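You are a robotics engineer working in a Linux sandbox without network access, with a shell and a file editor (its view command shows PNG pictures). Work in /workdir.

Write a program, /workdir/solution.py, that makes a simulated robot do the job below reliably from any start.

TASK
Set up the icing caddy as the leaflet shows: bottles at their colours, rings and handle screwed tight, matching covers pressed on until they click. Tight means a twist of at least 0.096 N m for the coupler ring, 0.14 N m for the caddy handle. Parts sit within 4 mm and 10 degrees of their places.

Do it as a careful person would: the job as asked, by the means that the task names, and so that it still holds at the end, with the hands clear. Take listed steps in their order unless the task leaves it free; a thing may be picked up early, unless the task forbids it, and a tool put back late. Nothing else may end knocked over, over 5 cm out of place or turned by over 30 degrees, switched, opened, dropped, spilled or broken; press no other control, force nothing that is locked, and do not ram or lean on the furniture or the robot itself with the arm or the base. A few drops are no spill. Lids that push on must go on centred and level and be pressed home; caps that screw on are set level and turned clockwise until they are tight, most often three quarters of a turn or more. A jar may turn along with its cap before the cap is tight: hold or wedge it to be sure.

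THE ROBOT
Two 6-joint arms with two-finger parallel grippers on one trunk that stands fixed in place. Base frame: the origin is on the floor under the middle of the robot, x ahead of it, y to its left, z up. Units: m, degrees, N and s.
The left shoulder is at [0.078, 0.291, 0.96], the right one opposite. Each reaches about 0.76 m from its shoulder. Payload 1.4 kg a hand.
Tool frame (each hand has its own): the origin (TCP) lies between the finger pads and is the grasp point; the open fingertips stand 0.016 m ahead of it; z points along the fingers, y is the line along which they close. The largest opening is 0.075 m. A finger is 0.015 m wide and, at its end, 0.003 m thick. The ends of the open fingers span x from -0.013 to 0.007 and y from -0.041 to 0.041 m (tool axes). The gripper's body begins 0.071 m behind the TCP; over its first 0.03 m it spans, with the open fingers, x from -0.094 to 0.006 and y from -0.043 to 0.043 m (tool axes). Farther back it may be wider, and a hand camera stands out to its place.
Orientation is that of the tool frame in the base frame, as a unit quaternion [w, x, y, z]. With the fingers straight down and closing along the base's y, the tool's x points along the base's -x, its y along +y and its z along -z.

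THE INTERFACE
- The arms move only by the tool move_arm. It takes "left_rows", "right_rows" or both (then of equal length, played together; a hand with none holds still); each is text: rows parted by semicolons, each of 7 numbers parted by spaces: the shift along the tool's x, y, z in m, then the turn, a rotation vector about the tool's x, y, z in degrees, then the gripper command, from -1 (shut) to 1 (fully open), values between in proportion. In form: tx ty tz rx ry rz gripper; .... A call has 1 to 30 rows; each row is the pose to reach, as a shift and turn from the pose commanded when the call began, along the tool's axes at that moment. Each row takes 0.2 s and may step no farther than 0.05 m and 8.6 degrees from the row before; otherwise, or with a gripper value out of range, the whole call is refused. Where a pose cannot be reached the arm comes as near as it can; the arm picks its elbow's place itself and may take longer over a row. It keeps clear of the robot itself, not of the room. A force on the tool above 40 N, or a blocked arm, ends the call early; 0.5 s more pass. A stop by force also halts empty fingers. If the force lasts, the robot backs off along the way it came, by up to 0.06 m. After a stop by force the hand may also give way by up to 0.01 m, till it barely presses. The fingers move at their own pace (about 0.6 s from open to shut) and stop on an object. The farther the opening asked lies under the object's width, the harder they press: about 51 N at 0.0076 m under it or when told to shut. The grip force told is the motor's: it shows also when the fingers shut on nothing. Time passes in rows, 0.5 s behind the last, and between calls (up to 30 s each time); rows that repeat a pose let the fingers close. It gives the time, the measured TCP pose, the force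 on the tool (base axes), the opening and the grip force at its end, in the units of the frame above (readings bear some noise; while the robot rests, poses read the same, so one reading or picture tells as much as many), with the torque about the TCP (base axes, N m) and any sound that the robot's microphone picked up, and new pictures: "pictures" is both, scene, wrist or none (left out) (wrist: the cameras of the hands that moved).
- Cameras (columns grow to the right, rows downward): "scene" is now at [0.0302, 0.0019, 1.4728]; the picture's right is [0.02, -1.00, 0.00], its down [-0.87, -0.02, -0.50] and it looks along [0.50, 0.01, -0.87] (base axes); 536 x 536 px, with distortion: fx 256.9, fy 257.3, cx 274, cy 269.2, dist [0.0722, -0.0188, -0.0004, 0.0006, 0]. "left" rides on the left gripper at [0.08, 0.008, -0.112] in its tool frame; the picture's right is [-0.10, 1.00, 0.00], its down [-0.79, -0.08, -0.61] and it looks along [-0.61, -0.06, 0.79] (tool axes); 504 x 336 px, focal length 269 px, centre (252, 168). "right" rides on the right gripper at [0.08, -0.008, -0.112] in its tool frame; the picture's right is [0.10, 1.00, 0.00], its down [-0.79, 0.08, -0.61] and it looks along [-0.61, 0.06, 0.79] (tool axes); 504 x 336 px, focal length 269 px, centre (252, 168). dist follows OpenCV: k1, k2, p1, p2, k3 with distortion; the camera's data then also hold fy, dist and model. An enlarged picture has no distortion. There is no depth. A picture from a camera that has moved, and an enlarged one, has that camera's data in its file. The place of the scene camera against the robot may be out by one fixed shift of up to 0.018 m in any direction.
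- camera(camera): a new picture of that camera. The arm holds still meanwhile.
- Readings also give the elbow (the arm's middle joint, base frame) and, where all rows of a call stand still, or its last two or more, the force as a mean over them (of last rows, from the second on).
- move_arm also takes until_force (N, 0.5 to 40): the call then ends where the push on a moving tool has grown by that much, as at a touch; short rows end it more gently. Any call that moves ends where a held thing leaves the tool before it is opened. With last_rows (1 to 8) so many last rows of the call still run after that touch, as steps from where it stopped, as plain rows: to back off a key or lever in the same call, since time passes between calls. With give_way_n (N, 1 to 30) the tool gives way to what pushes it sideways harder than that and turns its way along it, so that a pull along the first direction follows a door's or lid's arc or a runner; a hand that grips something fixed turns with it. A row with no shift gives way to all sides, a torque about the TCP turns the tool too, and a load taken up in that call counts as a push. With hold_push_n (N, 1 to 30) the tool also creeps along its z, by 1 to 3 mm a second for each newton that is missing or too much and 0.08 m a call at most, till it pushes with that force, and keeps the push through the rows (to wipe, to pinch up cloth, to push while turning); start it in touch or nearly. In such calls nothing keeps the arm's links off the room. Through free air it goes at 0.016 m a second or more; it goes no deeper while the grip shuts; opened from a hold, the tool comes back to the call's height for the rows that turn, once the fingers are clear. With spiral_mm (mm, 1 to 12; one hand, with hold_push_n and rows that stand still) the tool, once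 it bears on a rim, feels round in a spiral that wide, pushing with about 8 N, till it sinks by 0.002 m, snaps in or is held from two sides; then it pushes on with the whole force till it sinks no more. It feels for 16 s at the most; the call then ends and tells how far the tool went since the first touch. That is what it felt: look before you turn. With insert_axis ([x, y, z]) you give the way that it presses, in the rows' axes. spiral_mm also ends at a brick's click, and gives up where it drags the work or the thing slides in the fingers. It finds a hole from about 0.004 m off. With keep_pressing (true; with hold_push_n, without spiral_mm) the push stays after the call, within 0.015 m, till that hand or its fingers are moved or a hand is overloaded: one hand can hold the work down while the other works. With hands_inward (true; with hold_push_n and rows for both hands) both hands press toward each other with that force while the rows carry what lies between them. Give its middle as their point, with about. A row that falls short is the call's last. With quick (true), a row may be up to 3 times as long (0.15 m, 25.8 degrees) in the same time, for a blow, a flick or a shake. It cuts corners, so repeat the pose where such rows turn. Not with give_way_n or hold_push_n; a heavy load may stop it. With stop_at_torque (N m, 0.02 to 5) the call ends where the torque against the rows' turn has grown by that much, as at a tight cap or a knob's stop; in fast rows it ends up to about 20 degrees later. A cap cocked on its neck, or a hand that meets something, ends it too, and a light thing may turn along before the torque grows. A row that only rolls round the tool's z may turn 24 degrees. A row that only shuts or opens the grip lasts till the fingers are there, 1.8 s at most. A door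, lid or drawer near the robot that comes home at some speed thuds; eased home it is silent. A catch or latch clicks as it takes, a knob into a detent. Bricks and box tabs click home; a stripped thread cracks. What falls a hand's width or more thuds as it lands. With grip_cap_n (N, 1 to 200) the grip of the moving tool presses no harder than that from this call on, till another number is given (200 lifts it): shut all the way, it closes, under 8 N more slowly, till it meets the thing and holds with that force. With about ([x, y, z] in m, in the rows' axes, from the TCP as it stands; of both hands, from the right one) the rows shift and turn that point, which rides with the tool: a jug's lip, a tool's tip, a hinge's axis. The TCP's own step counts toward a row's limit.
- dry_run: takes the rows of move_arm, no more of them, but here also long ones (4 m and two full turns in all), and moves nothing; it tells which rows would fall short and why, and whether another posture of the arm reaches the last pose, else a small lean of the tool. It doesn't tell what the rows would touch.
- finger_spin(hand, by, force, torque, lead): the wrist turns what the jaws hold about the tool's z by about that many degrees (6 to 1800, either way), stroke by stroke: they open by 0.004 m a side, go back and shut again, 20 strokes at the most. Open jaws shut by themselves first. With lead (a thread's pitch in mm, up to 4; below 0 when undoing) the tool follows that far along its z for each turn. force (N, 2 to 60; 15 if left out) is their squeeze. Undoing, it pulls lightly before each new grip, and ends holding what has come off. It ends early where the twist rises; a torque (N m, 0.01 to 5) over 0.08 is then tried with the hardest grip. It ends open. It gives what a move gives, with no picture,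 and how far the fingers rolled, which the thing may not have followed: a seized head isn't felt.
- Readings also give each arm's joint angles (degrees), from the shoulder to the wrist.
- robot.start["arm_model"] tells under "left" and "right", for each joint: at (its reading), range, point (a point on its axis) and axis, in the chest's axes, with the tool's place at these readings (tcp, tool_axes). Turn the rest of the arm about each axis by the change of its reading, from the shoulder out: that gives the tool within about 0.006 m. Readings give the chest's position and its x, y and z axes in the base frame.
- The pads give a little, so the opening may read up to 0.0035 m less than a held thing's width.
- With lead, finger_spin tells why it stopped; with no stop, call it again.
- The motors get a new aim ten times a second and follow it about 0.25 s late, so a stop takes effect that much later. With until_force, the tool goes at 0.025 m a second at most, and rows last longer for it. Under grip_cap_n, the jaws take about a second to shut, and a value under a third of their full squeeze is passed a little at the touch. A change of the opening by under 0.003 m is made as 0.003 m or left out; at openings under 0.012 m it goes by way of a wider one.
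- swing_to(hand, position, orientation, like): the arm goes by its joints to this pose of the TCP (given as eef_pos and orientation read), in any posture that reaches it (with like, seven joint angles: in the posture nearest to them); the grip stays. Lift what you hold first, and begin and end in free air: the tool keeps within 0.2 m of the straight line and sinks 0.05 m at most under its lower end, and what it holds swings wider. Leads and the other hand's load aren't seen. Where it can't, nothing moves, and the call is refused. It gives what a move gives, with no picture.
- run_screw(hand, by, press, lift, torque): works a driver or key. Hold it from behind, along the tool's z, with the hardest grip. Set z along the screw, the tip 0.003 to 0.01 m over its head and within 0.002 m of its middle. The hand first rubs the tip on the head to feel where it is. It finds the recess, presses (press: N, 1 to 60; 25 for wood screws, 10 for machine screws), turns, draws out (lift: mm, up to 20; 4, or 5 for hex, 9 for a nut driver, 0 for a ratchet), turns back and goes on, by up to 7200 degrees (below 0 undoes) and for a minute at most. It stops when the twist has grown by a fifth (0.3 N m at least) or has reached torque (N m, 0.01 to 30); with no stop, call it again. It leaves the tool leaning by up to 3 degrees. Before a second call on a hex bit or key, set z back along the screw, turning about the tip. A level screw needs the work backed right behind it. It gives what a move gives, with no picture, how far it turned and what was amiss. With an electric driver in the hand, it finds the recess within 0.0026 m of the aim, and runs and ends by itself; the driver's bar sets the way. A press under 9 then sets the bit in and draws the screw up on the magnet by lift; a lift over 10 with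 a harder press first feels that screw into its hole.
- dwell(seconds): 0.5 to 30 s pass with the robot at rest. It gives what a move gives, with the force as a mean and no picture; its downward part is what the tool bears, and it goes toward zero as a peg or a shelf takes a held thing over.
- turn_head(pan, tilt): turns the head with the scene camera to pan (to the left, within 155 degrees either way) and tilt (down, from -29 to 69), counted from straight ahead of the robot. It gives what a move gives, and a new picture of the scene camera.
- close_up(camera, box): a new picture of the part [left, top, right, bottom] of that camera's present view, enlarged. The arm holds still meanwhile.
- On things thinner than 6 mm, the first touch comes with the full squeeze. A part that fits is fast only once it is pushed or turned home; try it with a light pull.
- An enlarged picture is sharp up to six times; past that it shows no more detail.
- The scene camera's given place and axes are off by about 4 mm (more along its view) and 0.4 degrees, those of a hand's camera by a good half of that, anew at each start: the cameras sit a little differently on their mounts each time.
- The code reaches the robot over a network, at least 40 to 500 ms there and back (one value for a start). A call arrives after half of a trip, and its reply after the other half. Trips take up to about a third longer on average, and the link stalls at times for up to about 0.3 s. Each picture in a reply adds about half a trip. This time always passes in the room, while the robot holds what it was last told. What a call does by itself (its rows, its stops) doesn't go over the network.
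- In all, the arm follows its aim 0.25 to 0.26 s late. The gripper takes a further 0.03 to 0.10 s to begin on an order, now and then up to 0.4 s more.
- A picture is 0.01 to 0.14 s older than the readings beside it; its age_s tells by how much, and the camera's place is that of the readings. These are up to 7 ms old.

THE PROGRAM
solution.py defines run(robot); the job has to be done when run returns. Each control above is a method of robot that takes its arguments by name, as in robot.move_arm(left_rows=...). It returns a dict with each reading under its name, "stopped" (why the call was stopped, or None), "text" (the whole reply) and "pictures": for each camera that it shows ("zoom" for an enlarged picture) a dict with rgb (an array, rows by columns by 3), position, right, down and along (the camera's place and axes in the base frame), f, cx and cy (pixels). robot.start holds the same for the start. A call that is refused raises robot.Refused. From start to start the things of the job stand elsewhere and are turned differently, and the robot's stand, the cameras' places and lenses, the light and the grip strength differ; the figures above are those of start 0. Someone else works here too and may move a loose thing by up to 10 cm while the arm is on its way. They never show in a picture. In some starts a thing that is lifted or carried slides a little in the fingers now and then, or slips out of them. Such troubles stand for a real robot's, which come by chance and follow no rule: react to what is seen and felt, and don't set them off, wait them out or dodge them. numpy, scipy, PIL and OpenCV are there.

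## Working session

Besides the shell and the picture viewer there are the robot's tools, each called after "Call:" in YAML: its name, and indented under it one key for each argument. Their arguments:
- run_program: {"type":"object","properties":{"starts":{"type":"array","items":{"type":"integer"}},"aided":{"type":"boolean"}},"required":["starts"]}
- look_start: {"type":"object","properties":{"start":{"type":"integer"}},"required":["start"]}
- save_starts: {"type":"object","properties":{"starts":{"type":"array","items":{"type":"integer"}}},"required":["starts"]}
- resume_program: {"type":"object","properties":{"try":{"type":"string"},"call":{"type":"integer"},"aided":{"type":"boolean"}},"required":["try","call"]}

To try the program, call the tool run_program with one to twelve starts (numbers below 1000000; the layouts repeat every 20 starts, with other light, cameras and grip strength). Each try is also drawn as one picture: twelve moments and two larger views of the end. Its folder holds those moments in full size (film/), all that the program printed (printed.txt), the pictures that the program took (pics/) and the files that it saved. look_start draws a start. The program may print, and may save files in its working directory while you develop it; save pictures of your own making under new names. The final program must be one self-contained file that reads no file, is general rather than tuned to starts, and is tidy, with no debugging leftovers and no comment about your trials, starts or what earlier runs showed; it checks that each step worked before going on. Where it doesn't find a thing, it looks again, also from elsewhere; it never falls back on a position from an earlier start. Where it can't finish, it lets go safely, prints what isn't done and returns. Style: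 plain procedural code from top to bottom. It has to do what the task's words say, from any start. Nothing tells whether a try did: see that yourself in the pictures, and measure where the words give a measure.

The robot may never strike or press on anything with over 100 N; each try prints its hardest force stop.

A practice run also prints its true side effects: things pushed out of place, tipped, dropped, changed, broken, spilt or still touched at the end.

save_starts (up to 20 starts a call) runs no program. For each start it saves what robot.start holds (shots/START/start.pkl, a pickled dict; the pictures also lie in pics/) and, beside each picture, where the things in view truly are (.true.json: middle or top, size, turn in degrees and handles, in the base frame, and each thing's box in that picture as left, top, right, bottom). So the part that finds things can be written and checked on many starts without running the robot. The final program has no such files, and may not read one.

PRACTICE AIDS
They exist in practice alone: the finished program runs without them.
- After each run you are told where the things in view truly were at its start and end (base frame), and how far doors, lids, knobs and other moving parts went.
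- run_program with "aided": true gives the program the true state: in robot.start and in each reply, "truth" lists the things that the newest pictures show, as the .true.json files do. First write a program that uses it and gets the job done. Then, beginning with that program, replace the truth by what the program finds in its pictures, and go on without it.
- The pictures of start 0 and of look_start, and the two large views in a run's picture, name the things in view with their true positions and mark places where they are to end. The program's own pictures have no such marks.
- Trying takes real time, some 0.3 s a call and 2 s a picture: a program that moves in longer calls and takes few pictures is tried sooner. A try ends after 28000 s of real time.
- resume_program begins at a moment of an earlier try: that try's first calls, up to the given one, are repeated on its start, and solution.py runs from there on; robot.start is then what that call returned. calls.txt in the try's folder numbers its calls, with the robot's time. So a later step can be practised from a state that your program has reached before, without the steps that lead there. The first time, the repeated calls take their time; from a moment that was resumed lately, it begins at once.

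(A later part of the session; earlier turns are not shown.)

```bash
cd /workdir && cat my/src/k_job*
```

```text
# ---------------------------------------------------------------- the job

# In mm: how high a part's foot is over the caddy's top when it is set on, how deep it goes in or over,
# from how high it is brought, and half of what a picture of it takes in.
SEATS = {"brush": (-24.5, 24.5, 38, 70), "bottle": (-24.5, 24.5, 38, 90), "tip": (75.8, 10.4, 25, 40),
         "ring": (73.7, 40, 54, 45), "cover": (82, 31.7, 46, 50), "handle": (4.2, 10, 131, 100)}
# The squeeze lets the fingers slip well before a thread would strip; the twist is the reading of a tight part.
THREADS = {"ring": Record(length=10 * MM, pitch=3.3 * MM, slack=3 * MM, squeeze=17, twist=0.21),
           "handle": Record(length=4.2 * MM, pitch=1 * MM, slack=4.5 * MM, squeeze=26, twist=0.28)}


def seat_for(kind, colour):
    height, depth, lift, view = np.array(SEATS[kind]) * MM
    spot = state.sockets[colour] if colour else BRUSH_HOLE * (kind == "brush")
    stack = [part for part in state.parts if colour and part.seat and part.seat.colour == colour]
    return Record(colour=colour, base=stack or [state.caddy], pose=state.caddy.pose @ pose(spot + UP * height),
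                  depth=depth, lift=lift, view=view, thread=THREADS.get(kind))


def seated(kind, colour):
    return next((part for part in state.parts if part.kind == kind and part.seat and part.seat.colour == colour), None)


def choose(kind, colour):
    """The loose part of this kind that is easiest to take."""
    parts = [part for part in state.parts if part.kind == kind and part.colour in (None, colour) and not part.seat]
    if all(part.pose is None for part in parts):
        parts[0].pose = look_around(parts[0])
    return min((part for part in parts if part.pose is not None),
               key=lambda part: (not part.perched, len(part.failed), tilt_of(part.pose) > 0.3, part.pose[0, 3]))


def landed(part, seat):
    """Looks whether a part that left the fingers has fallen on its seat."""
    part.pose = seat.pose
    good, frame = sits(head_look(apply(seat.pose, part.shape.middle), part.shape.size), part, seat)
    part.pose, part.perched = frame, frame is not None
    if good and (part.kind != "cover" or state.clicks):
        book(part, seat)
    return part.seat is not None


def bring(kind, colour):
    """Takes a part and fits it, or else puts it down so that it can be taken with a better grip."""
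    survey()
    if kind == "ring":
        confirm(seated("tip", colour))
    seat, slipped, state.slipped = seat_for(kind, colour), state.slipped, None
    if slipped and slipped.pose is None and landed(slipped, seat):
        return
    part = choose(kind, colour)
    leg = plan(part, seat)
    arm = leg.arm
    park(state.arms[arm is state.arms[0]])
    part.failed.append((arm.side, leg.grip.tool))
    pick(part, leg)
    state.clicks = 0
    if leg.last:
        goal = (mount if kind == "handle" else insert)(arm, leg.put, seat)
        if kind == "cover":
            press(arm, goal)
        let_go(arm)
        check_seated(arm, part, seat_for(kind, colour))
        tell(part)
    else:
        put_down(arm, leg.put, leg.frame)
        part.failed.pop()


def recover():
    """Leaves both hands empty and clear of the work."""
    for arm in state.arms:
        arm.push = np.zeros(3)
        if not arm.held and arm.opening < arm.width:
            set_fingers(arm, min(arm.width + 14 * MM, 75 * MM))
        if arm.retreat is not None:
            withdraw(arm)
        if arm.held:
            put_down(arm, *spare_place(arm))


def attempt(action, *arguments):
    """Runs an action from a clear start. Tells whether it went through."""
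    try:
        recover()
        action(*arguments)
        return True
    except (Trouble, state.robot.Refused) as trouble:
        print(f"Setback: {trouble}.")
        return False


def insist(action, *arguments):
    return any(attempt(action, *arguments) for _ in range(4))


def finished(step):
    part = seated(*step)
    return part is not None and part.fast


def park_both():
    for arm in state.arms:
        park(arm)


def prepare(robot):
    """Finds the things and learns the arms' errors. Tells whether that worked."""
    state.robot, state.clicks, state.slipped, state.table = robot, 0, None, 0.76
    state.parts, state.misses, state.white = [], [], {}
    state.arms = [make_arm(robot.start, side) for side in SIDES]
    state.caddy, state.tray, state.leaflet, state.holder, state.peg = state.fixtures = [
        thing("caddy", CADDY), thing("tray", TRAY), thing("leaflet", LEAFLET), thing("holder", HOLDER), thing("peg", PEG)]
    state.fixtures.append(thing("stand", STAND, pose((-0.035, 0, 0.91))))
    if not (insist(park_both) and insist(find_caddy) and insist(find_fixtures)):
        return False
    state.parts = [thing(kind, SHAPES[kind], colour=colour) for kind in ("bottle", "cover") for colour in COLOURS]
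    state.parts += [thing(kind, SHAPES[kind]) for kind in ["handle", "brush"] + ["tip"] * 4 + ["ring"] * 4]
    return insist(survey) and all(insist(calibrate, arm) for arm in state.arms)


def steps():
    """The leaflet's steps. Far sockets come first, and of those the one across from where such parts lie."""
    out = [("brush", None)]
    for kind in ("bottle", "tip", "ring", "cover"):
        side = np.sign(sum((part.pose - state.caddy.pose)[1, 3] for part in state.parts
                           if part.kind == kind and part.pose is not None))
        out += [(kind, colour) for colour in sorted(COLOURS, key=lambda one: state.sockets[one] @ [-2, side, 0])]
    return out + [("handle", None)]


def work():
    """Goes through the steps. Within one kind of part, a place that gives trouble waits for the others."""
    tries = dict.fromkeys(steps(), 0)
    while todo := [step for step in tries if not finished(step)]:
        step = min((step for step in todo if step[0] == todo[0][0]), key=lambda step: tries[step] // 5)
        if tries[step] == 15:
            break
        tries[step] += 1
        checkpoint(*step)
        if seated(*step):
            attempt(screw, seated(*step))
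        else:
            attempt(bring, *step)
    insist(park_both)
    names = [f"{kind} at {colour}" if colour else kind for kind, colour in todo]
    print("Not done: " + ", ".join(names) if todo else "Done.")


def run(robot):
    if prepare(robot):
        work()
    else:
        print("Not done: nothing is set up, as the caddy could not be found or measured.")
```

```bash
cd /workdir && cat my/src/d_vision* my/src/g_look*
```

```text
# ---------------------------------------------------------------- pictures and edge fitting

def project(picture, points):
    local = (points - picture.pose[:3, 3]) @ picture.pose[:3, :3]
    return local[..., :2] / np.maximum(local[..., 2:], 1e-3) * picture.f + picture.centre


def inside(picture, pixels, border=3):
    height, width = picture.lab.shape[:2]
    return (pixels > border).all(-1) & (pixels < [width - border, height - border]).all(-1)


def sample(image, pixels):
    grid = pixels.reshape(-1, pixels.shape[-2], 2).astype(np.float32) - 0.5
    values = cv2.remap(image, grid, None, cv2.INTER_LINEAR, borderMode=cv2.BORDER_REPLICATE)
    return values.reshape(pixels.shape[:-1] + image.shape[2:])


def make_picture(data, frame, camera, blockers):
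    rgb = cv2.GaussianBlur(data["rgb"].astype(np.float32) / 255, (0, 0), 0.7)
    return Record(rgb=rgb, lab=cv2.cvtColor(rgb, cv2.COLOR_RGB2Lab), pose=frame, f=data["f"],
                  centre=np.array([data["cx"], data["cy"]]), camera=camera, blockers=blockers)


def placed(hulls, frame):
    return [planes @ inverse(frame) for planes in hulls]


def hidden(hulls, eye, points, slack=0.4 * MM):
    """Which points lie behind or in one of the convex hulls, seen from the eye."""
    out = np.zeros(len(points), bool)
    for planes in hulls:
        far = points @ planes[:, :3].T + planes[:, 3] + slack
        near = planes[:, :3] @ eye + planes[:, 3] + slack
        share = near / (near - far + 1e-12)
        enter = np.where(near > 0, share, 0).max(1)
        leave = np.where(far > 0, share, 1).min(1)
        out |= (enter < leave) & ~((near > 0) & (far > 0)).any(1)
    return out


def outline(shape, frame, eye):
    """The edge samples of a shape that face the eye, in the shape's frame."""
    eye = apply(inverse(frame), eye)
    edges = shape.edges
    first, second = (((eye - edges[:, :3]) * edges[:, k:k + 3]).sum(1) > 0 for k in (6, 9))
    edges = edges[(first != second) | (first & (edges[:, 12] > 0))]
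    return edges[~hidden(shape.hulls, eye, edges[:, :3])]


def visible_edges(picture, shape, frame, others):
    """Points of the outline that the picture shows, with their pixels and the normals there."""
    eye = picture.pose[:3, 3]
    edges = outline(shape, frame, eye)
    points = apply(frame, edges[:, :3])
    pixels = project(picture, points)
    along = project(picture, points + edges[:, 3:6] @ frame[:3, :3].T * MM) - pixels
    keep = inside(picture, pixels) & (norm(along) > 0.25 * picture.f * MM / norm(points - eye))
    keep[keep] = ~hidden(picture.blockers + list(others), eye, points[keep], -0.3 * MM)
    cells = np.round(pixels[keep] * norm(points[:1] - eye).sum() / picture.f / (1.5 * MM)) @ [1, 1j]
    keep = np.flatnonzero(keep)[np.unique(cells, return_index=True)[1]]
    return edges[keep, :3], pixels[keep], unit(along[keep])[:, ::-1] * [1, -1]


def find_edges(picture, pixels, normals, reach):
    """Along each normal, the offset in pixels to the likeliest colour edge, and that edge's strength."""
    steps = np.arange(-np.ceil(reach) - 1, np.ceil(reach) + 1.1, 0.5)
    lines = pixels[:, None] + steps[:, None] * normals[:, None]
    across = normals[:, None, ::-1] * [1, -1]
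    profile = sum(sample(picture.lab, lines + k * across) for k in (-1.5, 0, 1.5)) / 3
    slope = norm(profile[:, 2:] - profile[:, :-2])
    before, here, after = slope[:, :-2], slope[:, 1:-1], slope[:, 2:]
    merit = ((here >= before) & (here > after)) * here / (here + 3) * np.exp(-0.5 * (steps[2:-2] / reach) ** 2)
    row, best = np.arange(len(pixels)), merit.argmax(1)
    before, here, after = before[row, best], here[row, best], after[row, best]
    offset = steps[2:-2][best] + 0.25 * (before - after) / np.minimum(before - 2 * here + after, -1e-6)
    return np.clip(offset, -reach - 1, reach + 1), np.where(merit[row, best] > 0, here, 0)


def edge_terms(picture, shape, frame, pivot, reach, others):
    """Normal equations for a shift of the shape and a turn about the pivot, and how well its edges lie."""
    local, pixels, normals = visible_edges(picture, shape, frame, others)
    if len(local) < 6:
        return np.zeros((6, 6)), np.zeros(6), np.zeros(0)
    points = apply(frame, local)
    depth = (points - picture.pose[:3, 3]) @ picture.pose[:3, 2]
    scale = picture.f / np.median(depth)
    reach = max(reach * scale, 1.5)
    offset, strength = find_edges(picture, pixels, normals, reach)
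    slant = -((pixels - picture.centre) * normals).sum(1)
    push = np.column_stack([normals * picture.f, slant]) / depth[:, None] @ picture.pose[:3, :3].T
    rows = np.column_stack([push, np.cross(points - pivot, push)])
    trust = np.clip((strength - 0.5) / 1.5, 0, 1)
    spread = max(reach / 3, 0.5)
    weight = trust / (1 + (offset / spread) ** 2) / (2 * spread) ** 2
    support = strength / (strength + 1.5) * np.exp(-0.5 * (offset / max(0.5 * MM * scale, 0.7)) ** 2)
    return rows.T @ (rows * weight[:, None]), rows.T @ (offset * weight), support


def doubt(shift, tilt, axes=np.eye(3)):
    """Covariance of a pose from standard deviations in mm and degrees along the given axes."""
    deviation = np.r_[np.broadcast_to(shift, 3) * MM, np.broadcast_to(tilt, 3) * DEG]
    basis = np.kron(np.eye(2), axes)
    return basis @ np.diag(deviation ** 2) @ basis.T


def fit(pictures, shape, frame, prior, reach=4 * MM, others=(), pivot=None, start=None):
    """Moves the shape from the expected frame, within the prior, till its edges lie on those in the pictures."""
    pivot = apply(frame, shape.middle) if pivot is None else pivot
    anchor = apply(inverse(frame), pivot)
    stiffness = np.linalg.inv(prior)
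    current = frame if start is None else start
    while True:
        centre = apply(current, anchor)
        change = np.r_[centre - pivot, turn_vector(current[:3, :3] @ frame[:3, :3].T)]
        terms = [edge_terms(picture, shape, current, centre, reach, others) for picture in pictures]
        information = sum(term[0] for term in terms)
        if reach < 0.45 * MM:
            break
        step = np.linalg.solve(information + stiffness, sum(term[1] for term in terms) - stiffness @ change)
        current = shifted(turned(current, step[3:], centre), step[:3])
        reach *= 0.75
    support = np.concatenate([term[2] for term in terms])
    return Record(pose=current, pivot=centre, information=information, count=len(support),
                  support=support.sum() / (len(support) + 3), doubt=np.linalg.inv(information + stiffness))


def onto_level(picture, pixels, height):
    """Where the rays through the pixels meet a level plane."""
    rays = np.concatenate([(pixels - picture.centre) / picture.f, np.ones_like(pixels[..., :1])], -1)
    rays = rays @ picture.pose[:3, :3].T
    return picture.pose[:3, 3] + rays * (height - picture.pose[2, 3]) / np.minimum(rays[..., 2:], -1e-3)


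def edge_field(picture, blur):
    """Edge directions at twice their angle, so that light to dark and dark to light count alike."""
    gx, gy = (cv2.Sobel(picture.lab, cv2.CV_32F, *order, scale=1 / 8) for order in ((1, 0), (0, 1)))
    field = np.dstack([(gx * gx - gy * gy).sum(2), 2 * (gx * gy).sum(2)])
    return cv2.GaussianBlur(field / ((gx * gx + gy * gy).sum(2, keepdims=True) + 1.5 ** 2), (0, 0), blur)


def doubled(normals):
    return np.column_stack([normals[:, 0] ** 2 - normals[:, 1] ** 2, 2 * normals.prod(1)])


def scan(picture, field, shape, frame, radius, others=()):
    """Slides the shape's outline over the picture: how well it lies at best, and the frame shifted there."""
    pixels, normals = visible_edges(picture, shape, frame, others)[1:]
    if len(pixels) < 12:
        return 0.0, frame
    corner = pixels.min(0).astype(int)
    column, row = (pixels - corner).astype(int).T
    stamp = np.zeros((row.max() + 1, column.max() + 1, 2), np.float32)
    np.add.at(stamp, (row, column), doubled(normals))
    middle = apply(frame, shape.middle)
    slide = int(radius * picture.f / norm(middle - picture.pose[:3, 3])) + 1
    crop = np.float32([[1, 0, slide - corner[0]], [0, 1, slide - corner[1]]])
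    window = cv2.warpAffine(field, crop, (stamp.shape[1] + 2 * slide, stamp.shape[0] + 2 * slide), None, cv2.INTER_NEAREST)
    _, score, _, peak = cv2.minMaxLoc(cv2.matchTemplate(window, stamp, cv2.TM_CCORR))
    found = onto_level(picture, project(picture, middle) + np.array(peak) - slide, middle[2])
    return score / (len(pixels) + 5), shifted(frame, found - middle)


def best_scans(picture, shape, frames, radius, count, blur=1.5, others=()):
    field = edge_field(picture, blur)
    results = sorted((scan(picture, field, shape, frame, radius, others) for frame in frames), key=lambda r: -r[0])
    return [frame for _, frame in results[:count]]

# ---------------------------------------------------------------- looking, and learning the arms' errors

def zoom_box(lens, frame, point, half):
    """The part of a camera's view that holds a ball round the point."""
    local = apply(inverse(frame), point)
    size = np.array(lens["rgb"].shape[1::-1])
    centre = local[:2] / local[2] * lens["f"] + [lens["cx"], lens["cy"]]
    reach = np.clip(half * lens["f"] * norm(local) / local[2] ** 2, size.min() / 12, size.min() / 2) * size / size.min()
    centre = np.clip(centre, reach, size - reach)
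    return [int(value) for value in np.r_[centre - reach, centre + reach]]


def head_look(point, half):
    box = zoom_box(state.head, state.head_error @ camera_pose(state.head), point, half)
    data = state.robot.close_up(camera="scene", box=box)["pictures"]["zoom"]
    blockers = sum(map(hand_hulls, state.arms), [])
    return make_picture(data, state.head_error @ camera_pose(data), "scene", blockers)


def hand_look(arm, point, half):
    box = zoom_box(arm.lens, true_camera(arm, arm.motors, arm.model), point, half)
    data = state.robot.close_up(camera=arm.side, box=box)["pictures"]["zoom"]
    arm.motors = solve(arm.sign, camera_pose(data) @ inverse(arm.mount))[0]
    return make_picture(data, true_camera(arm, arm.motors, arm.model), arm.side, hand_hulls(arm))


def hulls_of(things):
    return sum((placed(one.shape.hulls, one.pose) for one in things), [])


def level(frame):
    return pose(frame[:3, 3], turn(between(frame[:3, 2], UP)) @ frame[:3, :3])


def find_caddy():
    """Finds the caddy with the head camera, and sets that camera's pose right by it."""
    for pan in (0, 15, -15):
        state.head = state.robot.turn_head(pan=pan, tilt=55)["pictures"]["scene"]
        state.head_error = np.eye(4)
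        wide = head_look(np.array([0.5, 0.5 * np.tan(pan * DEG), 0.8]), 0.3)
        frames = [pose((x, y, 0.8), turn(UP * yaw * DEG)) for x in np.arange(0.3, 0.75, 0.1)
                  for y in np.arange(-0.3, 0.35, 0.1) for yaw in range(-32, 33, 4)]
        fits = [fit([wide], CADDY, frame, doubt(20, 1)) for frame in best_scans(wide, CADDY, frames, 0.06, 4, 2)]
        found = max(fits, key=lambda one: one.support)
        found = fit([head_look(found.pivot, 0.12)], CADDY, found.pose, doubt(10, 1))
        if found.support > 0.5:
            state.caddy.pose = level(found.pose)
            state.head_error = state.caddy.pose @ inverse(found.pose)
            state.table = found.pose[2, 3] - CADDY_HEIGHT - TRAY_HEIGHT
            return
    raise Trouble("the caddy was not found")


def views_of(arm, target, count):
    """Joint angles, as unlike as may be, from which the hand camera sees all round the target."""
    low, high = np.array([[-15, -20, 45, -20, 32, -95], [75, 55, 125, 75, 148, 95]]) * DEG
    joints = np.random.default_rng(1).uniform(low, high, (80000, 6))
    tools = forward(arm.sign, joints)
    cameras = tools @ arm.mount
    x, y, z = apply(inverse(cameras), target[None])[:, 0].T
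    in_view = (abs(x / z) < 0.4) & (abs(y / z + 0.18) < 0.18) & (abs(z - 0.32) < 0.1)
    from_above = unit(cameras[:, :3, 3] - target)[:, 2] > 0.5
    joints = joints[in_view & from_above & (tools[:, 2, 3] > target[2] + 0.17)]
    joints = joints[room_at(arm, joints, everything()) > 20 * MM]
    chosen = [joints[norm(joints - np.median(joints, axis=0)).argmin()]] if len(joints) else []
    while len(chosen) < min(count, len(joints)):
        chosen.append(joints[norm((joints[:, None] - np.array(chosen)) * [2, 1.5, 1.5, 1, 1, 1]).min(1).argmax()])
    return chosen


def learn(arm):
    """Fits the arm's error model to all its sightings of the caddy."""
    motors, seen, expected, weights = (np.array(column) for column in zip(*arm.sightings))

    def misfit(scaled):
        error = expected[:, 0] @ inverse(true_camera(arm, motors, scaled * MODEL_DOUBT)) @ expected[:, 1]
        change = np.column_stack([(error - seen)[:, :3, 3], turn_vector(error[:, :3, :3] @ seen[:, :3, :3].mT)])
        return np.r_[(weights @ change[..., None]).ravel(), scaled]

    arm.model = least_squares(misfit, arm.model / MODEL_DOUBT, loss="soft_l1", f_scale=2).x * MODEL_DOUBT


def sight_caddy(arm):
    caddy = state.caddy.pose
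    picture = hand_look(arm, caddy[:3, 3], 0.12 if arm.sightings else 0.16)
    eye, look = picture.pose[:3, 3], unit(caddy[:3, 3] - picture.pose[:3, 3])
    frames = [turned(caddy, look * roll * DEG, eye) for roll in range(-8, 9, 2)]
    others = screens(state.caddy)
    fits = [fit([picture], CADDY, frame, doubt(20, 5), 6 * MM, others, frame[:3, 3])
            for frame in best_scans(picture, CADDY, frames, 0.05, 2, 4) + [caddy]]
    found = max(fits, key=lambda one: one.support)
    if found.support > 0.45 and found.count > 120:
        weights = inverse(np.linalg.cholesky(found.doubt + doubt(0.3, 0.05)))
        arm.sightings.append((arm.motors, found.pose, [picture.pose, caddy], weights))
        learn(arm)
        note_white(picture)


def calibrate(arm):
    arm.sightings = []
    views = views_of(arm, state.caddy.pose[:3, 3], 18)
    while views and len(arm.sightings) < 12:
        nearest = norm(np.array(views[:12 - len(arm.sightings)]) - joints_of(arm)).argmin() if arm.sightings else 0
        travel(arm, views.pop(nearest))
        sight_caddy(arm)
    park(arm)
    if len(arm.sightings) < 6:
        raise Trouble(f"the {arm.side} hand's camera does not find the caddy")
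```

```bash
cd /workdir && cat my/src/h_find*
```

```text
# ---------------------------------------------------------------- finding the things on the table

COLOURS = ("red", "yellow", "green", "blue")
# Hue and its spread in degrees, the range of saturation, the range of brightness against the tray's.
PAINTS = {"red": (0, 14, 0.42, 1, 0.2, 9), "yellow": (50, 14, 0.53, 1, 0.2, 9), "green": (130, 35, 0.27, 1, 0.2, 9),
          "blue": (212, 25, 0.4, 1, 0.2, 9), "handle": (6, 15, 0.15, 0.7, 0, 1.25), "brush": (0, 181, -1, 0.3, 0, 0.65),
          "ring": (0, 181, -1, 2, 0, 0.8), "tip": (0, 181, -1, 2, 0, 9)}
# The tilts in degrees at which a part comes to rest.
RESTS = {"bottle": (0, 52, 64, 77, 90), "handle": (0, 82, 87, 93), "cover": (0, 90, 180), "ring": (0, 90, 180),
         "brush": (0, 90), "tip": (0, 108)}
TWO_FACED = ("ring", "cover")
FOUND = 0.38


def over(fixture, points):
    local = apply(inverse(fixture.pose), points)
    return (abs(local[..., :2]) < fixture.shape.corners.max(0)[:2]).all(-1)


def ground(points):
    """The height of what lies under the points: the table, the tray or the caddy."""
    return state.table + TRAY_HEIGHT * over(state.tray, points) + CADDY_HEIGHT * over(state.caddy, points)


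def settle(shape, frame, way=UP):
    """Moves the frame along the given way till the shape rests on the ground."""
    for _ in range(2):
        points = apply(frame, shape.edges[:, :3])
        frame = shifted(frame, way / way[2] * (ground(points) - points[:, 2]).max())
    return frame


def silhouette(picture, pieces, frame, grow=0):
    mask = np.zeros(picture.lab.shape[:2], np.uint8)
    for piece in pieces:
        pixels = np.clip(project(picture, apply(frame, piece)) - 0.5, -9000, 9000)
        cv2.fillConvexPoly(mask, cv2.convexHull(np.int32(pixels * 16)), 1, shift=4)
    return (cv2.dilate if grow > 0 else cv2.erode)(mask, np.ones((3, 3)), iterations=abs(grow)) > 0


def note_white(picture):
    """Takes the tray's grey as the measure of this camera's colours."""
    bare = silhouette(picture, TRAY.pieces, state.tray.pose) & ~silhouette(picture, CADDY.pieces, state.caddy.pose)
    if bare.mean() > 0.04:
        state.white[picture.camera] = np.median(picture.rgb[bare], axis=0)


def painted(picture, paint):
    centre, spread, dull, vivid, dark, bright = PAINTS[paint]
    white = state.white.get(picture.camera, state.white["scene"])
    hue, saturation, value = cv2.split(cv2.cvtColor(picture.rgb / white, cv2.COLOR_RGB2HSV))
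    return ((abs((hue - centre + 180) % 360 - 180) < spread) & (dull < saturation) & (saturation < vivid)
            & (dark < value) & (value < bright))


def find_tray(picture):
    """Finds the tray under the caddy, and with it the brush's holder and the handle's peg."""
    centre = state.caddy.pose[:3, 3] - UP * CADDY_HEIGHT
    frames = [pose(centre, turn(UP * yaw * DEG)) for yaw in np.arange(-12, 12.1, 0.5)]
    frame = best_scans(picture, TRAY, frames, 0.08, 1)[0]
    state.tray.pose = fit([picture], TRAY, frame, doubt([5, 5, 0.01], [0.01, 0.01, 1])).pose
    state.holder.pose, state.peg.pose = state.tray.pose @ pose([HOLDER_PLACE, PEG_PLACE])


def find_fixtures():
    """Finds the tray and the leaflet, and reads the colour of each socket's label."""
    caddy = state.caddy.pose
    wide = head_look(apply(caddy, [0.15, 0, 0]), 0.42)
    find_tray(wide)
    frames = [pose((caddy[0, 3] + x, caddy[1, 3], state.table), turn(UP * yaw * DEG) @ turn([0, 30 * DEG, 0]))
              for x in (0.2, 0.24, 0.28) for yaw in range(-20, 21)]
    fits = [fit([wide], LEAFLET, frame, doubt([20, 20, 1], [0.1, 2, 3]), 6 * MM, pivot=frame[:3, 3])
            for frame in best_scans(wide, LEAFLET, frames, 0.08, 6)]
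    state.leaflet.pose = max(fits, key=lambda one: one.support).pose
    note_white(wide)
    shares = [sample(painted(wide, colour).astype(np.float32), project(wide, apply(caddy, LABELS))) for colour in COLOURS]
    state.sockets = dict(zip(COLOURS, SOCKETS[linear_sum_assignment(shares, maximize=True)[1]]))


def rest_axes(kind):
    """The ways in which a part may stand or lie."""
    count = int(150 * SHAPES[kind].size ** 0.5)
    axes = []
    for tilt in RESTS[kind]:
        rolls = range(0, 90, 15) if kind == "bottle" and not tilt else (0,)
        axes += [turn(UP * azimuth) @ turn([0, tilt * DEG, 0]) @ turn(UP * roll * DEG) for roll in rolls
                 for azimuth in np.linspace(0, 2 * np.pi, count if tilt % 180 else 1, endpoint=False)]
    return np.array(axes)


def rest_doubt(part, frame, shift):
    """How far a part at rest may be from where it is expected. A round part has no spin to find."""
    upright = abs(frame[2, 2]) > 0.999
    tilt = 0.3 if upright else shift
    return (doubt([shift, shift, 1 if upright else shift / 3], 0)
            + doubt(0, [tilt, tilt, 8 if part.kind == "bottle" else 0.1], frame[:3, :3]))


def screens(*but):
    """What may hide a part; the tray is lowered a little so that it does not hide the foot of what stands on it."""
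    return (hulls_of([one for one in everything(*but) if one.kind not in ("tray", "stand", "peg")])
            + placed(TRAY.hulls, shifted(state.tray.pose, -2.5 * MM * UP)))


def judge(picture, part, frame, shift=8):
    """Fits the part to the picture, starting at the frame, and marks it for its edges and its paint."""
    shape, eye = part.shape, picture.pose[:3, 3]
    found = fit([picture], shape, frame, rest_doubt(part, frame, shift), 5 * MM, screens(part))
    found.pose = settle(shape, found.pose, found.pivot - eye)
    found.seen = found.count / len(outline(shape, found.pose, eye))
    misses = sum(kind == part.kind and norm(point - found.pivot) < 12 * MM for kind, point in state.misses)
    found.mark = found.support * min(found.seen / 0.6, 1) * 0.8 ** misses
    if part.kind == "tip":
        found.mark *= np.interp(abs(tilt_of(found.pose) / DEG - np.array(RESTS["tip"])).min(), [2, 6], [1, 0.8])
    if part.kind == "ring" and tilt_of(found.pose) > 45 * DEG:
        found.mark *= 0.85
    if part.colour or part.kind == "handle":
        mask, body = painted(picture, part.colour or part.kind), silhouette(picture, shape.pieces[:1], found.pose)
        halo = silhouette(picture, shape.pieces, found.pose, 7) & ~silhouette(picture, shape.pieces, found.pose, 3)
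        found.mark *= min(mask[body].sum() / (0.6 * body.sum() + 1), 1) * (1 - mask[halo].sum() / (halo.sum() + 1))
    return found


def flipped(part, frame):
    return frame @ pose(2 * part.shape.middle, turn([np.pi, 0, 0]))


def either_way(picture, part, found, margin):
    """A ring or a cover looks much the same from both ends; the other way round must be better by the margin."""
    if part.kind in TWO_FACED:
        other = judge(picture, part, flipped(part, found.pose))
        return other if other.mark > found.mark + margin else found
    return found


def unexplained(picture, part):
    """The pixels that no known thing accounts for."""
    taken = np.zeros(picture.lab.shape[:2], bool)
    for one in everything(part):
        if one.kind not in ("tray", "stand", "holder") and (one.kind, part.kind) != ("leaflet", "bottle"):
            taken |= silhouette(picture, one.shape.pieces, one.pose, 2)
    rim = np.zeros(taken.shape, np.uint8)
    for pixel in visible_edges(picture, TRAY, state.tray.pose, [])[1]:
        cv2.circle(rim, pixel.astype(int), 3, 1, -1)
    return ~taken & (rim == 0)


def guesses(picture, part, spots, radius):
    """Scores and frames of the part's best outlines round each of the spots."""
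    shape, eye = part.shape, picture.pose[:3, 3]
    free = unexplained(picture, part)
    mask = painted(picture, part.colour or part.kind) & free
    near_paint = cv2.dilate(mask.astype(np.float32), np.ones((5, 5))) if part.kind != "ring" else 1
    field = edge_field(picture, 1.5) * np.float32(free * (0.35 + 0.65 * near_paint))[..., None]
    axes, results = rest_axes(part.kind), []
    for spot in spots:
        scale = picture.f / norm(spot - eye)
        left, top = np.maximum(project(picture, spot + UP * shape.size / 2) - radius * scale, 0).astype(int)
        area = mask[top:, left:][:int(2 * radius * scale), :int(2 * radius * scale)].sum() / scale ** 2
        if area < min(0.45 * shape.size, 0.025 if part.colour else 0.011) ** 2:
            continue
        frames = pose(spot - axes @ shape.middle, axes)
        frames[:, 2, 3] += ground(spot) - apply(frames, shape.corners)[..., 2].min(1)
        results += [scan(picture, field, shape, frame, radius) for frame in frames]
    return [(score, picture, frame) for score, frame in results]


def search(part, pictures):
    """Looks for a part all over the table, leaving out what is known to be something else."""
    spots = np.mgrid[-0.24:0.34:0.08, -0.36:0.37:0.08, -0.03:0:1].reshape(3, -1).T + state.caddy.pose[:3, 3]
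    offsets = np.array([abs(project(picture, spots) / picture.lab.shape[1::-1] - 0.5).max(1) for picture in pictures])
    results = []
    for index, picture in enumerate(pictures):
        results += guesses(picture, part, spots[(offsets.argmin(0) == index) & (offsets[index] < 0.55)], 0.045)
    best, tried = Record(mark=0), np.full((1, 6), np.inf)
    for _, picture, frame in sorted(results, key=lambda r: -r[0]):
        middle = apply(frame, part.shape.middle)
        key = np.r_[middle / part.shape.size * 3, frame[:3, 2] * 5]
        on_table = (abs(apply(inverse(state.tray.pose), middle)[:2]) < [0.27, 0.38]).all()
        if on_table and len(tried) <= 24 and norm(tried - key).min() > 1:
            tried = np.vstack([tried, key])
            found = judge(picture, part, settle(part.shape, frame, middle - picture.pose[:3, 3]))
            if found.mark > 0.7 * best.mark:
                best = max(best, either_way(picture, part, found, 0), key=lambda one: one.mark)
    return best


def track_caddy(picture, screen=()):
    """Follows the caddy, with all that sits in it, if it has been pushed."""
    before, others = state.caddy.pose, screens(state.caddy) + list(screen)
    prior = doubt([5, 5, 0.01], [0.01, 0.01, 3])
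    found = fit([picture], CADDY, before, prior, 5 * MM, others)
    if found.support < 0.45:
        frames = best_scans(picture, CADDY, [before @ pose(axes=turn(UP * yaw * DEG)) for yaw in range(-30, 31, 3)], 0.11, 3)
        found = max([found] + [fit([picture], CADDY, frame, prior) for frame in frames], key=lambda one: one.support)
    say("  caddy", round(found.support, 2), found.count, (found.pose - before)[:3, 3] / MM, round(turn_vector(found.pose[:3, :3] @ before[:3, :3].T)[2] / DEG, 2))
    if found.support > 0.45:
        state.caddy.pose, change = found.pose, found.pose @ inverse(before)
        for part in state.parts:
            if part.seat:
                part.pose, part.seat.pose = change @ part.pose, change @ part.seat.pose


def tiles():
    return [state.caddy.pose[:3, 3] + [x, y, 0] for x in (-0.12, 0.16) for y in (-0.27, 0, 0.27)]


def survey():
    """Checks in the head camera that each loose part is where it was, and looks for those that are not."""
    for arm in state.arms:
        park(arm)
    before = state.caddy.pose[:3, 3]
    track_caddy(head_look(before, 0.15))
    if norm(state.caddy.pose[:3, 3] - before) > 5 * MM:
        find_tray(head_look(before + [0.15, 0, 0], 0.42))
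    picture_of = functools.cache(lambda index: head_look(tiles()[index], 0.2))
    missing = []
    for part in state.parts:
        if part.seat or part.perched:
            continue
        if part.pose is None:
            missing.append((part, None))
            continue
        picture = picture_of(norm(tiles() - apply(part.pose, part.shape.middle)).argmin())
        found = either_way(picture, part, judge(picture, part, part.pose), 0.12)
        if found.mark > FOUND:
            part.pose = found.pose
        else:
            say("check", name(part), round(found.mark, 2), round(found.seen, 2))
            missing.append((part, part.pose if found.mark > 0.2 or found.seen < 0.4 else None))
    for part, _ in missing:
        part.pose = None
    for part, faint in missing:
        found = search(part, [picture_of(index) for index in range(len(tiles()))])
        part.pose = found.pose if found.mark > FOUND + 0.1 * (faint is not None) else faint
        say("search", name(part), round(found.mark, 2), part.pose is not None and (part.pose[:3, 3], tilt_of(part.pose) // DEG))


def look_around(part):
    """Looks for a part with the hand cameras, from several places over the table."""
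    best = Record(mark=0)
    for spot in tiles():
        arm, other = state.arms if spot[1] > 0 else state.arms[::-1]
        for joints in views_of(arm, spot - UP * 30 * MM, 2):
            park(other)
            travel(arm, joints)
            best = max(best, search(part, [hand_look(arm, spot - UP * 30 * MM, 0.17)]), key=lambda one: one.mark)
            say("around", name(part), round(best.mark, 2))
            if best.mark > 0.6:
                return best.pose
    if best.mark < FOUND:
        raise Trouble(f"the {name(part)} was not found")
    return best.pose
```

```bash
cd /workdir && ls runs/030_start16 | head -20; grep -n "CHECKPOINT\|checkpoint\|^ck" runs/030_start16/say.txt | tail -40 | cut -c1-140; cat my/dbg.py
```

```text
calls.txt
ck
dbg
film
film.png
lite.pkl
log.pkl
pics
printed.txt
say.txt
solution.py
20:=== CHECKPOINT 91 brush None t 303
37:=== CHECKPOINT 118 bottle yellow t 373
54:=== CHECKPOINT 146 bottle red t 444
63:=== CHECKPOINT 171 bottle red t 504
122:=== CHECKPOINT 258 bottle red t 766
142:=== CHECKPOINT 297 bottle blue t 879
151:=== CHECKPOINT 320 bottle blue t 933
169:=== CHECKPOINT 350 bottle green t 1019
186:=== CHECKPOINT 379 tip red t 1091
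203:=== CHECKPOINT 409 tip yellow t 1170
220:=== CHECKPOINT 434 tip green t 1232
237:=== CHECKPOINT 462 tip blue t 1304
254:=== CHECKPOINT 490 ring red t 1374
273:=== CHECKPOINT 518 ring red t 1438
399:=== CHECKPOINT 660 ring yellow t 1707
418:=== CHECKPOINT 690 ring yellow t 1776
542:=== CHECKPOINT 825 ring green t 2028
561:=== CHECKPOINT 856 ring green t 2102
684:=== CHECKPOINT 992 ring blue t 2360
703:=== CHECKPOINT 1022 ring blue t 2436
819:=== CHECKPOINT 1148 cover red t 2669
843:=== CHECKPOINT 1183 cover yellow t 2772
852:=== CHECKPOINT 1206 cover yellow t 2838
873:=== CHECKPOINT 1237 cover yellow t 2939
876:=== CHECKPOINT 1243 cover yellow t 2967
879:=== CHECKPOINT 1246 cover yellow t 2980
897:=== CHECKPOINT 1299 cover green t 3119
962:=== CHECKPOINT 1381 cover green t 3386
998:=== CHECKPOINT 1440 cover green t 3576
1049:=== CHECKPOINT 1507 cover blue t 3773
1072:=== CHECKPOINT 1545 cover yellow t 3872
1088:=== CHECKPOINT 1593 cover yellow t 4006
1104:=== CHECKPOINT 1642 cover yellow t 4143
1120:=== CHECKPOINT 1691 cover yellow t 4279
1136:=== CHECKPOINT 1740 cover yellow t 4416
1152:=== CHECKPOINT 1789 cover yellow t 4552
1168:=== CHECKPOINT 1838 cover yellow t 4689
1184:=== CHECKPOINT 1887 cover yellow t 4826
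1200:=== CHECKPOINT 1936 cover yellow t 4962
1216:=== CHECKPOINT 1985 cover yellow t 5098

# ======== development only
import pickle, time, traceback
np.set_printoptions(precision=2, suppress=True, linewidth=200)
_print = print
def print(*a):
    with open('say.txt', 'a') as f: _print(*a, file=f)
    if str(a[0]).startswith(('Done', 'Not done', 'real time')): _print(*a)
class Logged:
    def __init__(s, robot):
        s.r = robot; s.start = robot.start; s.Refused = robot.Refused; s.log = [('start', {}, s.strip(robot.start))]; s.truth = robot.start.get('truth'); s.last = robot.start; s.waited = 0
    def strip(s, r):
        r = dict(r)
        if 'pictures' in r: r['pictures'] = {k: {**v, 'rgb': cv2.imencode('.png', v['rgb'])[1]} for k, v in r['pictures'].items()}
        return r
    def __getattr__(s, name):
        def call(**k):
            t = time.time()
            try: r = getattr(s.r, name)(**k)
            except s.Refused as e:
                s.log.append((name, k, {'refused': str(e)})); print('REFUSED', name, e); raise
            s.waited += time.time() - t
            s.log.append((name, k, s.strip(r)))
            if 't' in r: s.last = r
            if r.get('truth') is not None: s.truth = r['truth']
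            if r.get('stopped') or any('out of reach' in key for key in r): print(f'  [{len(s.log)-1}] STOP', r.get('stopped'), [key for key in r if 'reach' in key])
            for key in r:
                if 'sound' in key or 'micro' in key or 'heard' in key: print(f'  [{len(s.log)-1}]', key, r[key])
            return r
        return call
def say(*a): print(f'[{len(state.robot.log)-1}]', *a)
_run = run
def run(robot):
    logged = robot if type(robot).__name__ == 'Replay' else Logged(robot); t = time.time()
    try:
        if 'experiment' in globals(): experiment(logged)
        elif resumed(logged): work()
        else: _run(logged)
    except Exception: print(traceback.format_exc()[-1500:])
    finally:
        print('real time', round(time.time() - t), 'robot', round(logged.waited), 'calls', len(logged.log), 'sim', logged.last['t'])
        if logged is not robot: pickle.dump(logged.log, open('log.pkl', 'wb'))
import base64, os, zlib
RESUMES = None
def checkpoint(*label):
    r = state.robot
    if type(r).__name__ == 'Replay': return
    d = {k: v for k, v in state.__dict__.items() if k != 'robot'}
    os.makedirs('ck', exist_ok=True); n = len(r.log) - 1 + getattr(state, 'offset', 0)
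    pickle.dump(d, open(f'ck/{n}.pkl', 'wb')); print(f'=== CHECKPOINT {n}', *label, 't', round(r.last['t']))
def resumed(robot):
    if RESUMES is None or robot.start['t'] < 1: return False
    RESUME = RESUMES[min(RESUMES, key=lambda t: abs(t - robot.start['t']))]
    state.__dict__.update(pickle.loads(zlib.decompress(base64.b64decode(RESUME[1])))); state.robot = robot; state.offset = RESUME[0]
    for p in state.parts: p.shape = SHAPES[p.kind]
    return True
def note(picture, items, label):
    im = cv2.resize((np.clip(picture.rgb, 0, 1) ** 0.8 * 255).astype(np.uint8)[..., ::-1], None, fx=1.5, fy=1.5, interpolation=cv2.INTER_CUBIC)
    for (shape, frame), col in zip(items, [(255, 0, 255), (255, 255, 0), (0, 255, 0)]):
        for u, v in (visible_edges(picture, shape, frame, [])[1] * 1.5).astype(int): im[max(v - 1, 0):v + 1, max(u - 1, 0):u + 1] = col
    os.makedirs('dbg', exist_ok=True); n = len(state.robot.log) - 1
    cv2.imwrite(f'dbg/{n:04d}_{label}.jpg', im)
    pickle.dump((picture.pose, picture.blockers, [f for s, f in items]), open(f'dbg/{n:04d}_{label}.pkl', 'wb'))
def tell(part):
    held = [a for a in state.arms if a.held is part]; mid = apply(held_pose(held[0]) if held else part.pose, part.shape.middle)
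    say('   TRUTH', [(t['centre'], t['yaw'], t['tilt']) for t in state.robot.truth or [] if t['name'].endswith(part.kind) and norm(np.array(t['centre']) - mid) < 0.04], 'believed', (mid / MM).round())
_attempt = attempt
def attempt(action, *arguments):
    try: return _attempt(action, *arguments)
    except Exception:
        print('EXCEPTION', traceback.format_exc()[-1200:]); state.crashes = getattr(state, 'crashes', 0) + 1
        if state.crashes > 3: raise
        return False
```

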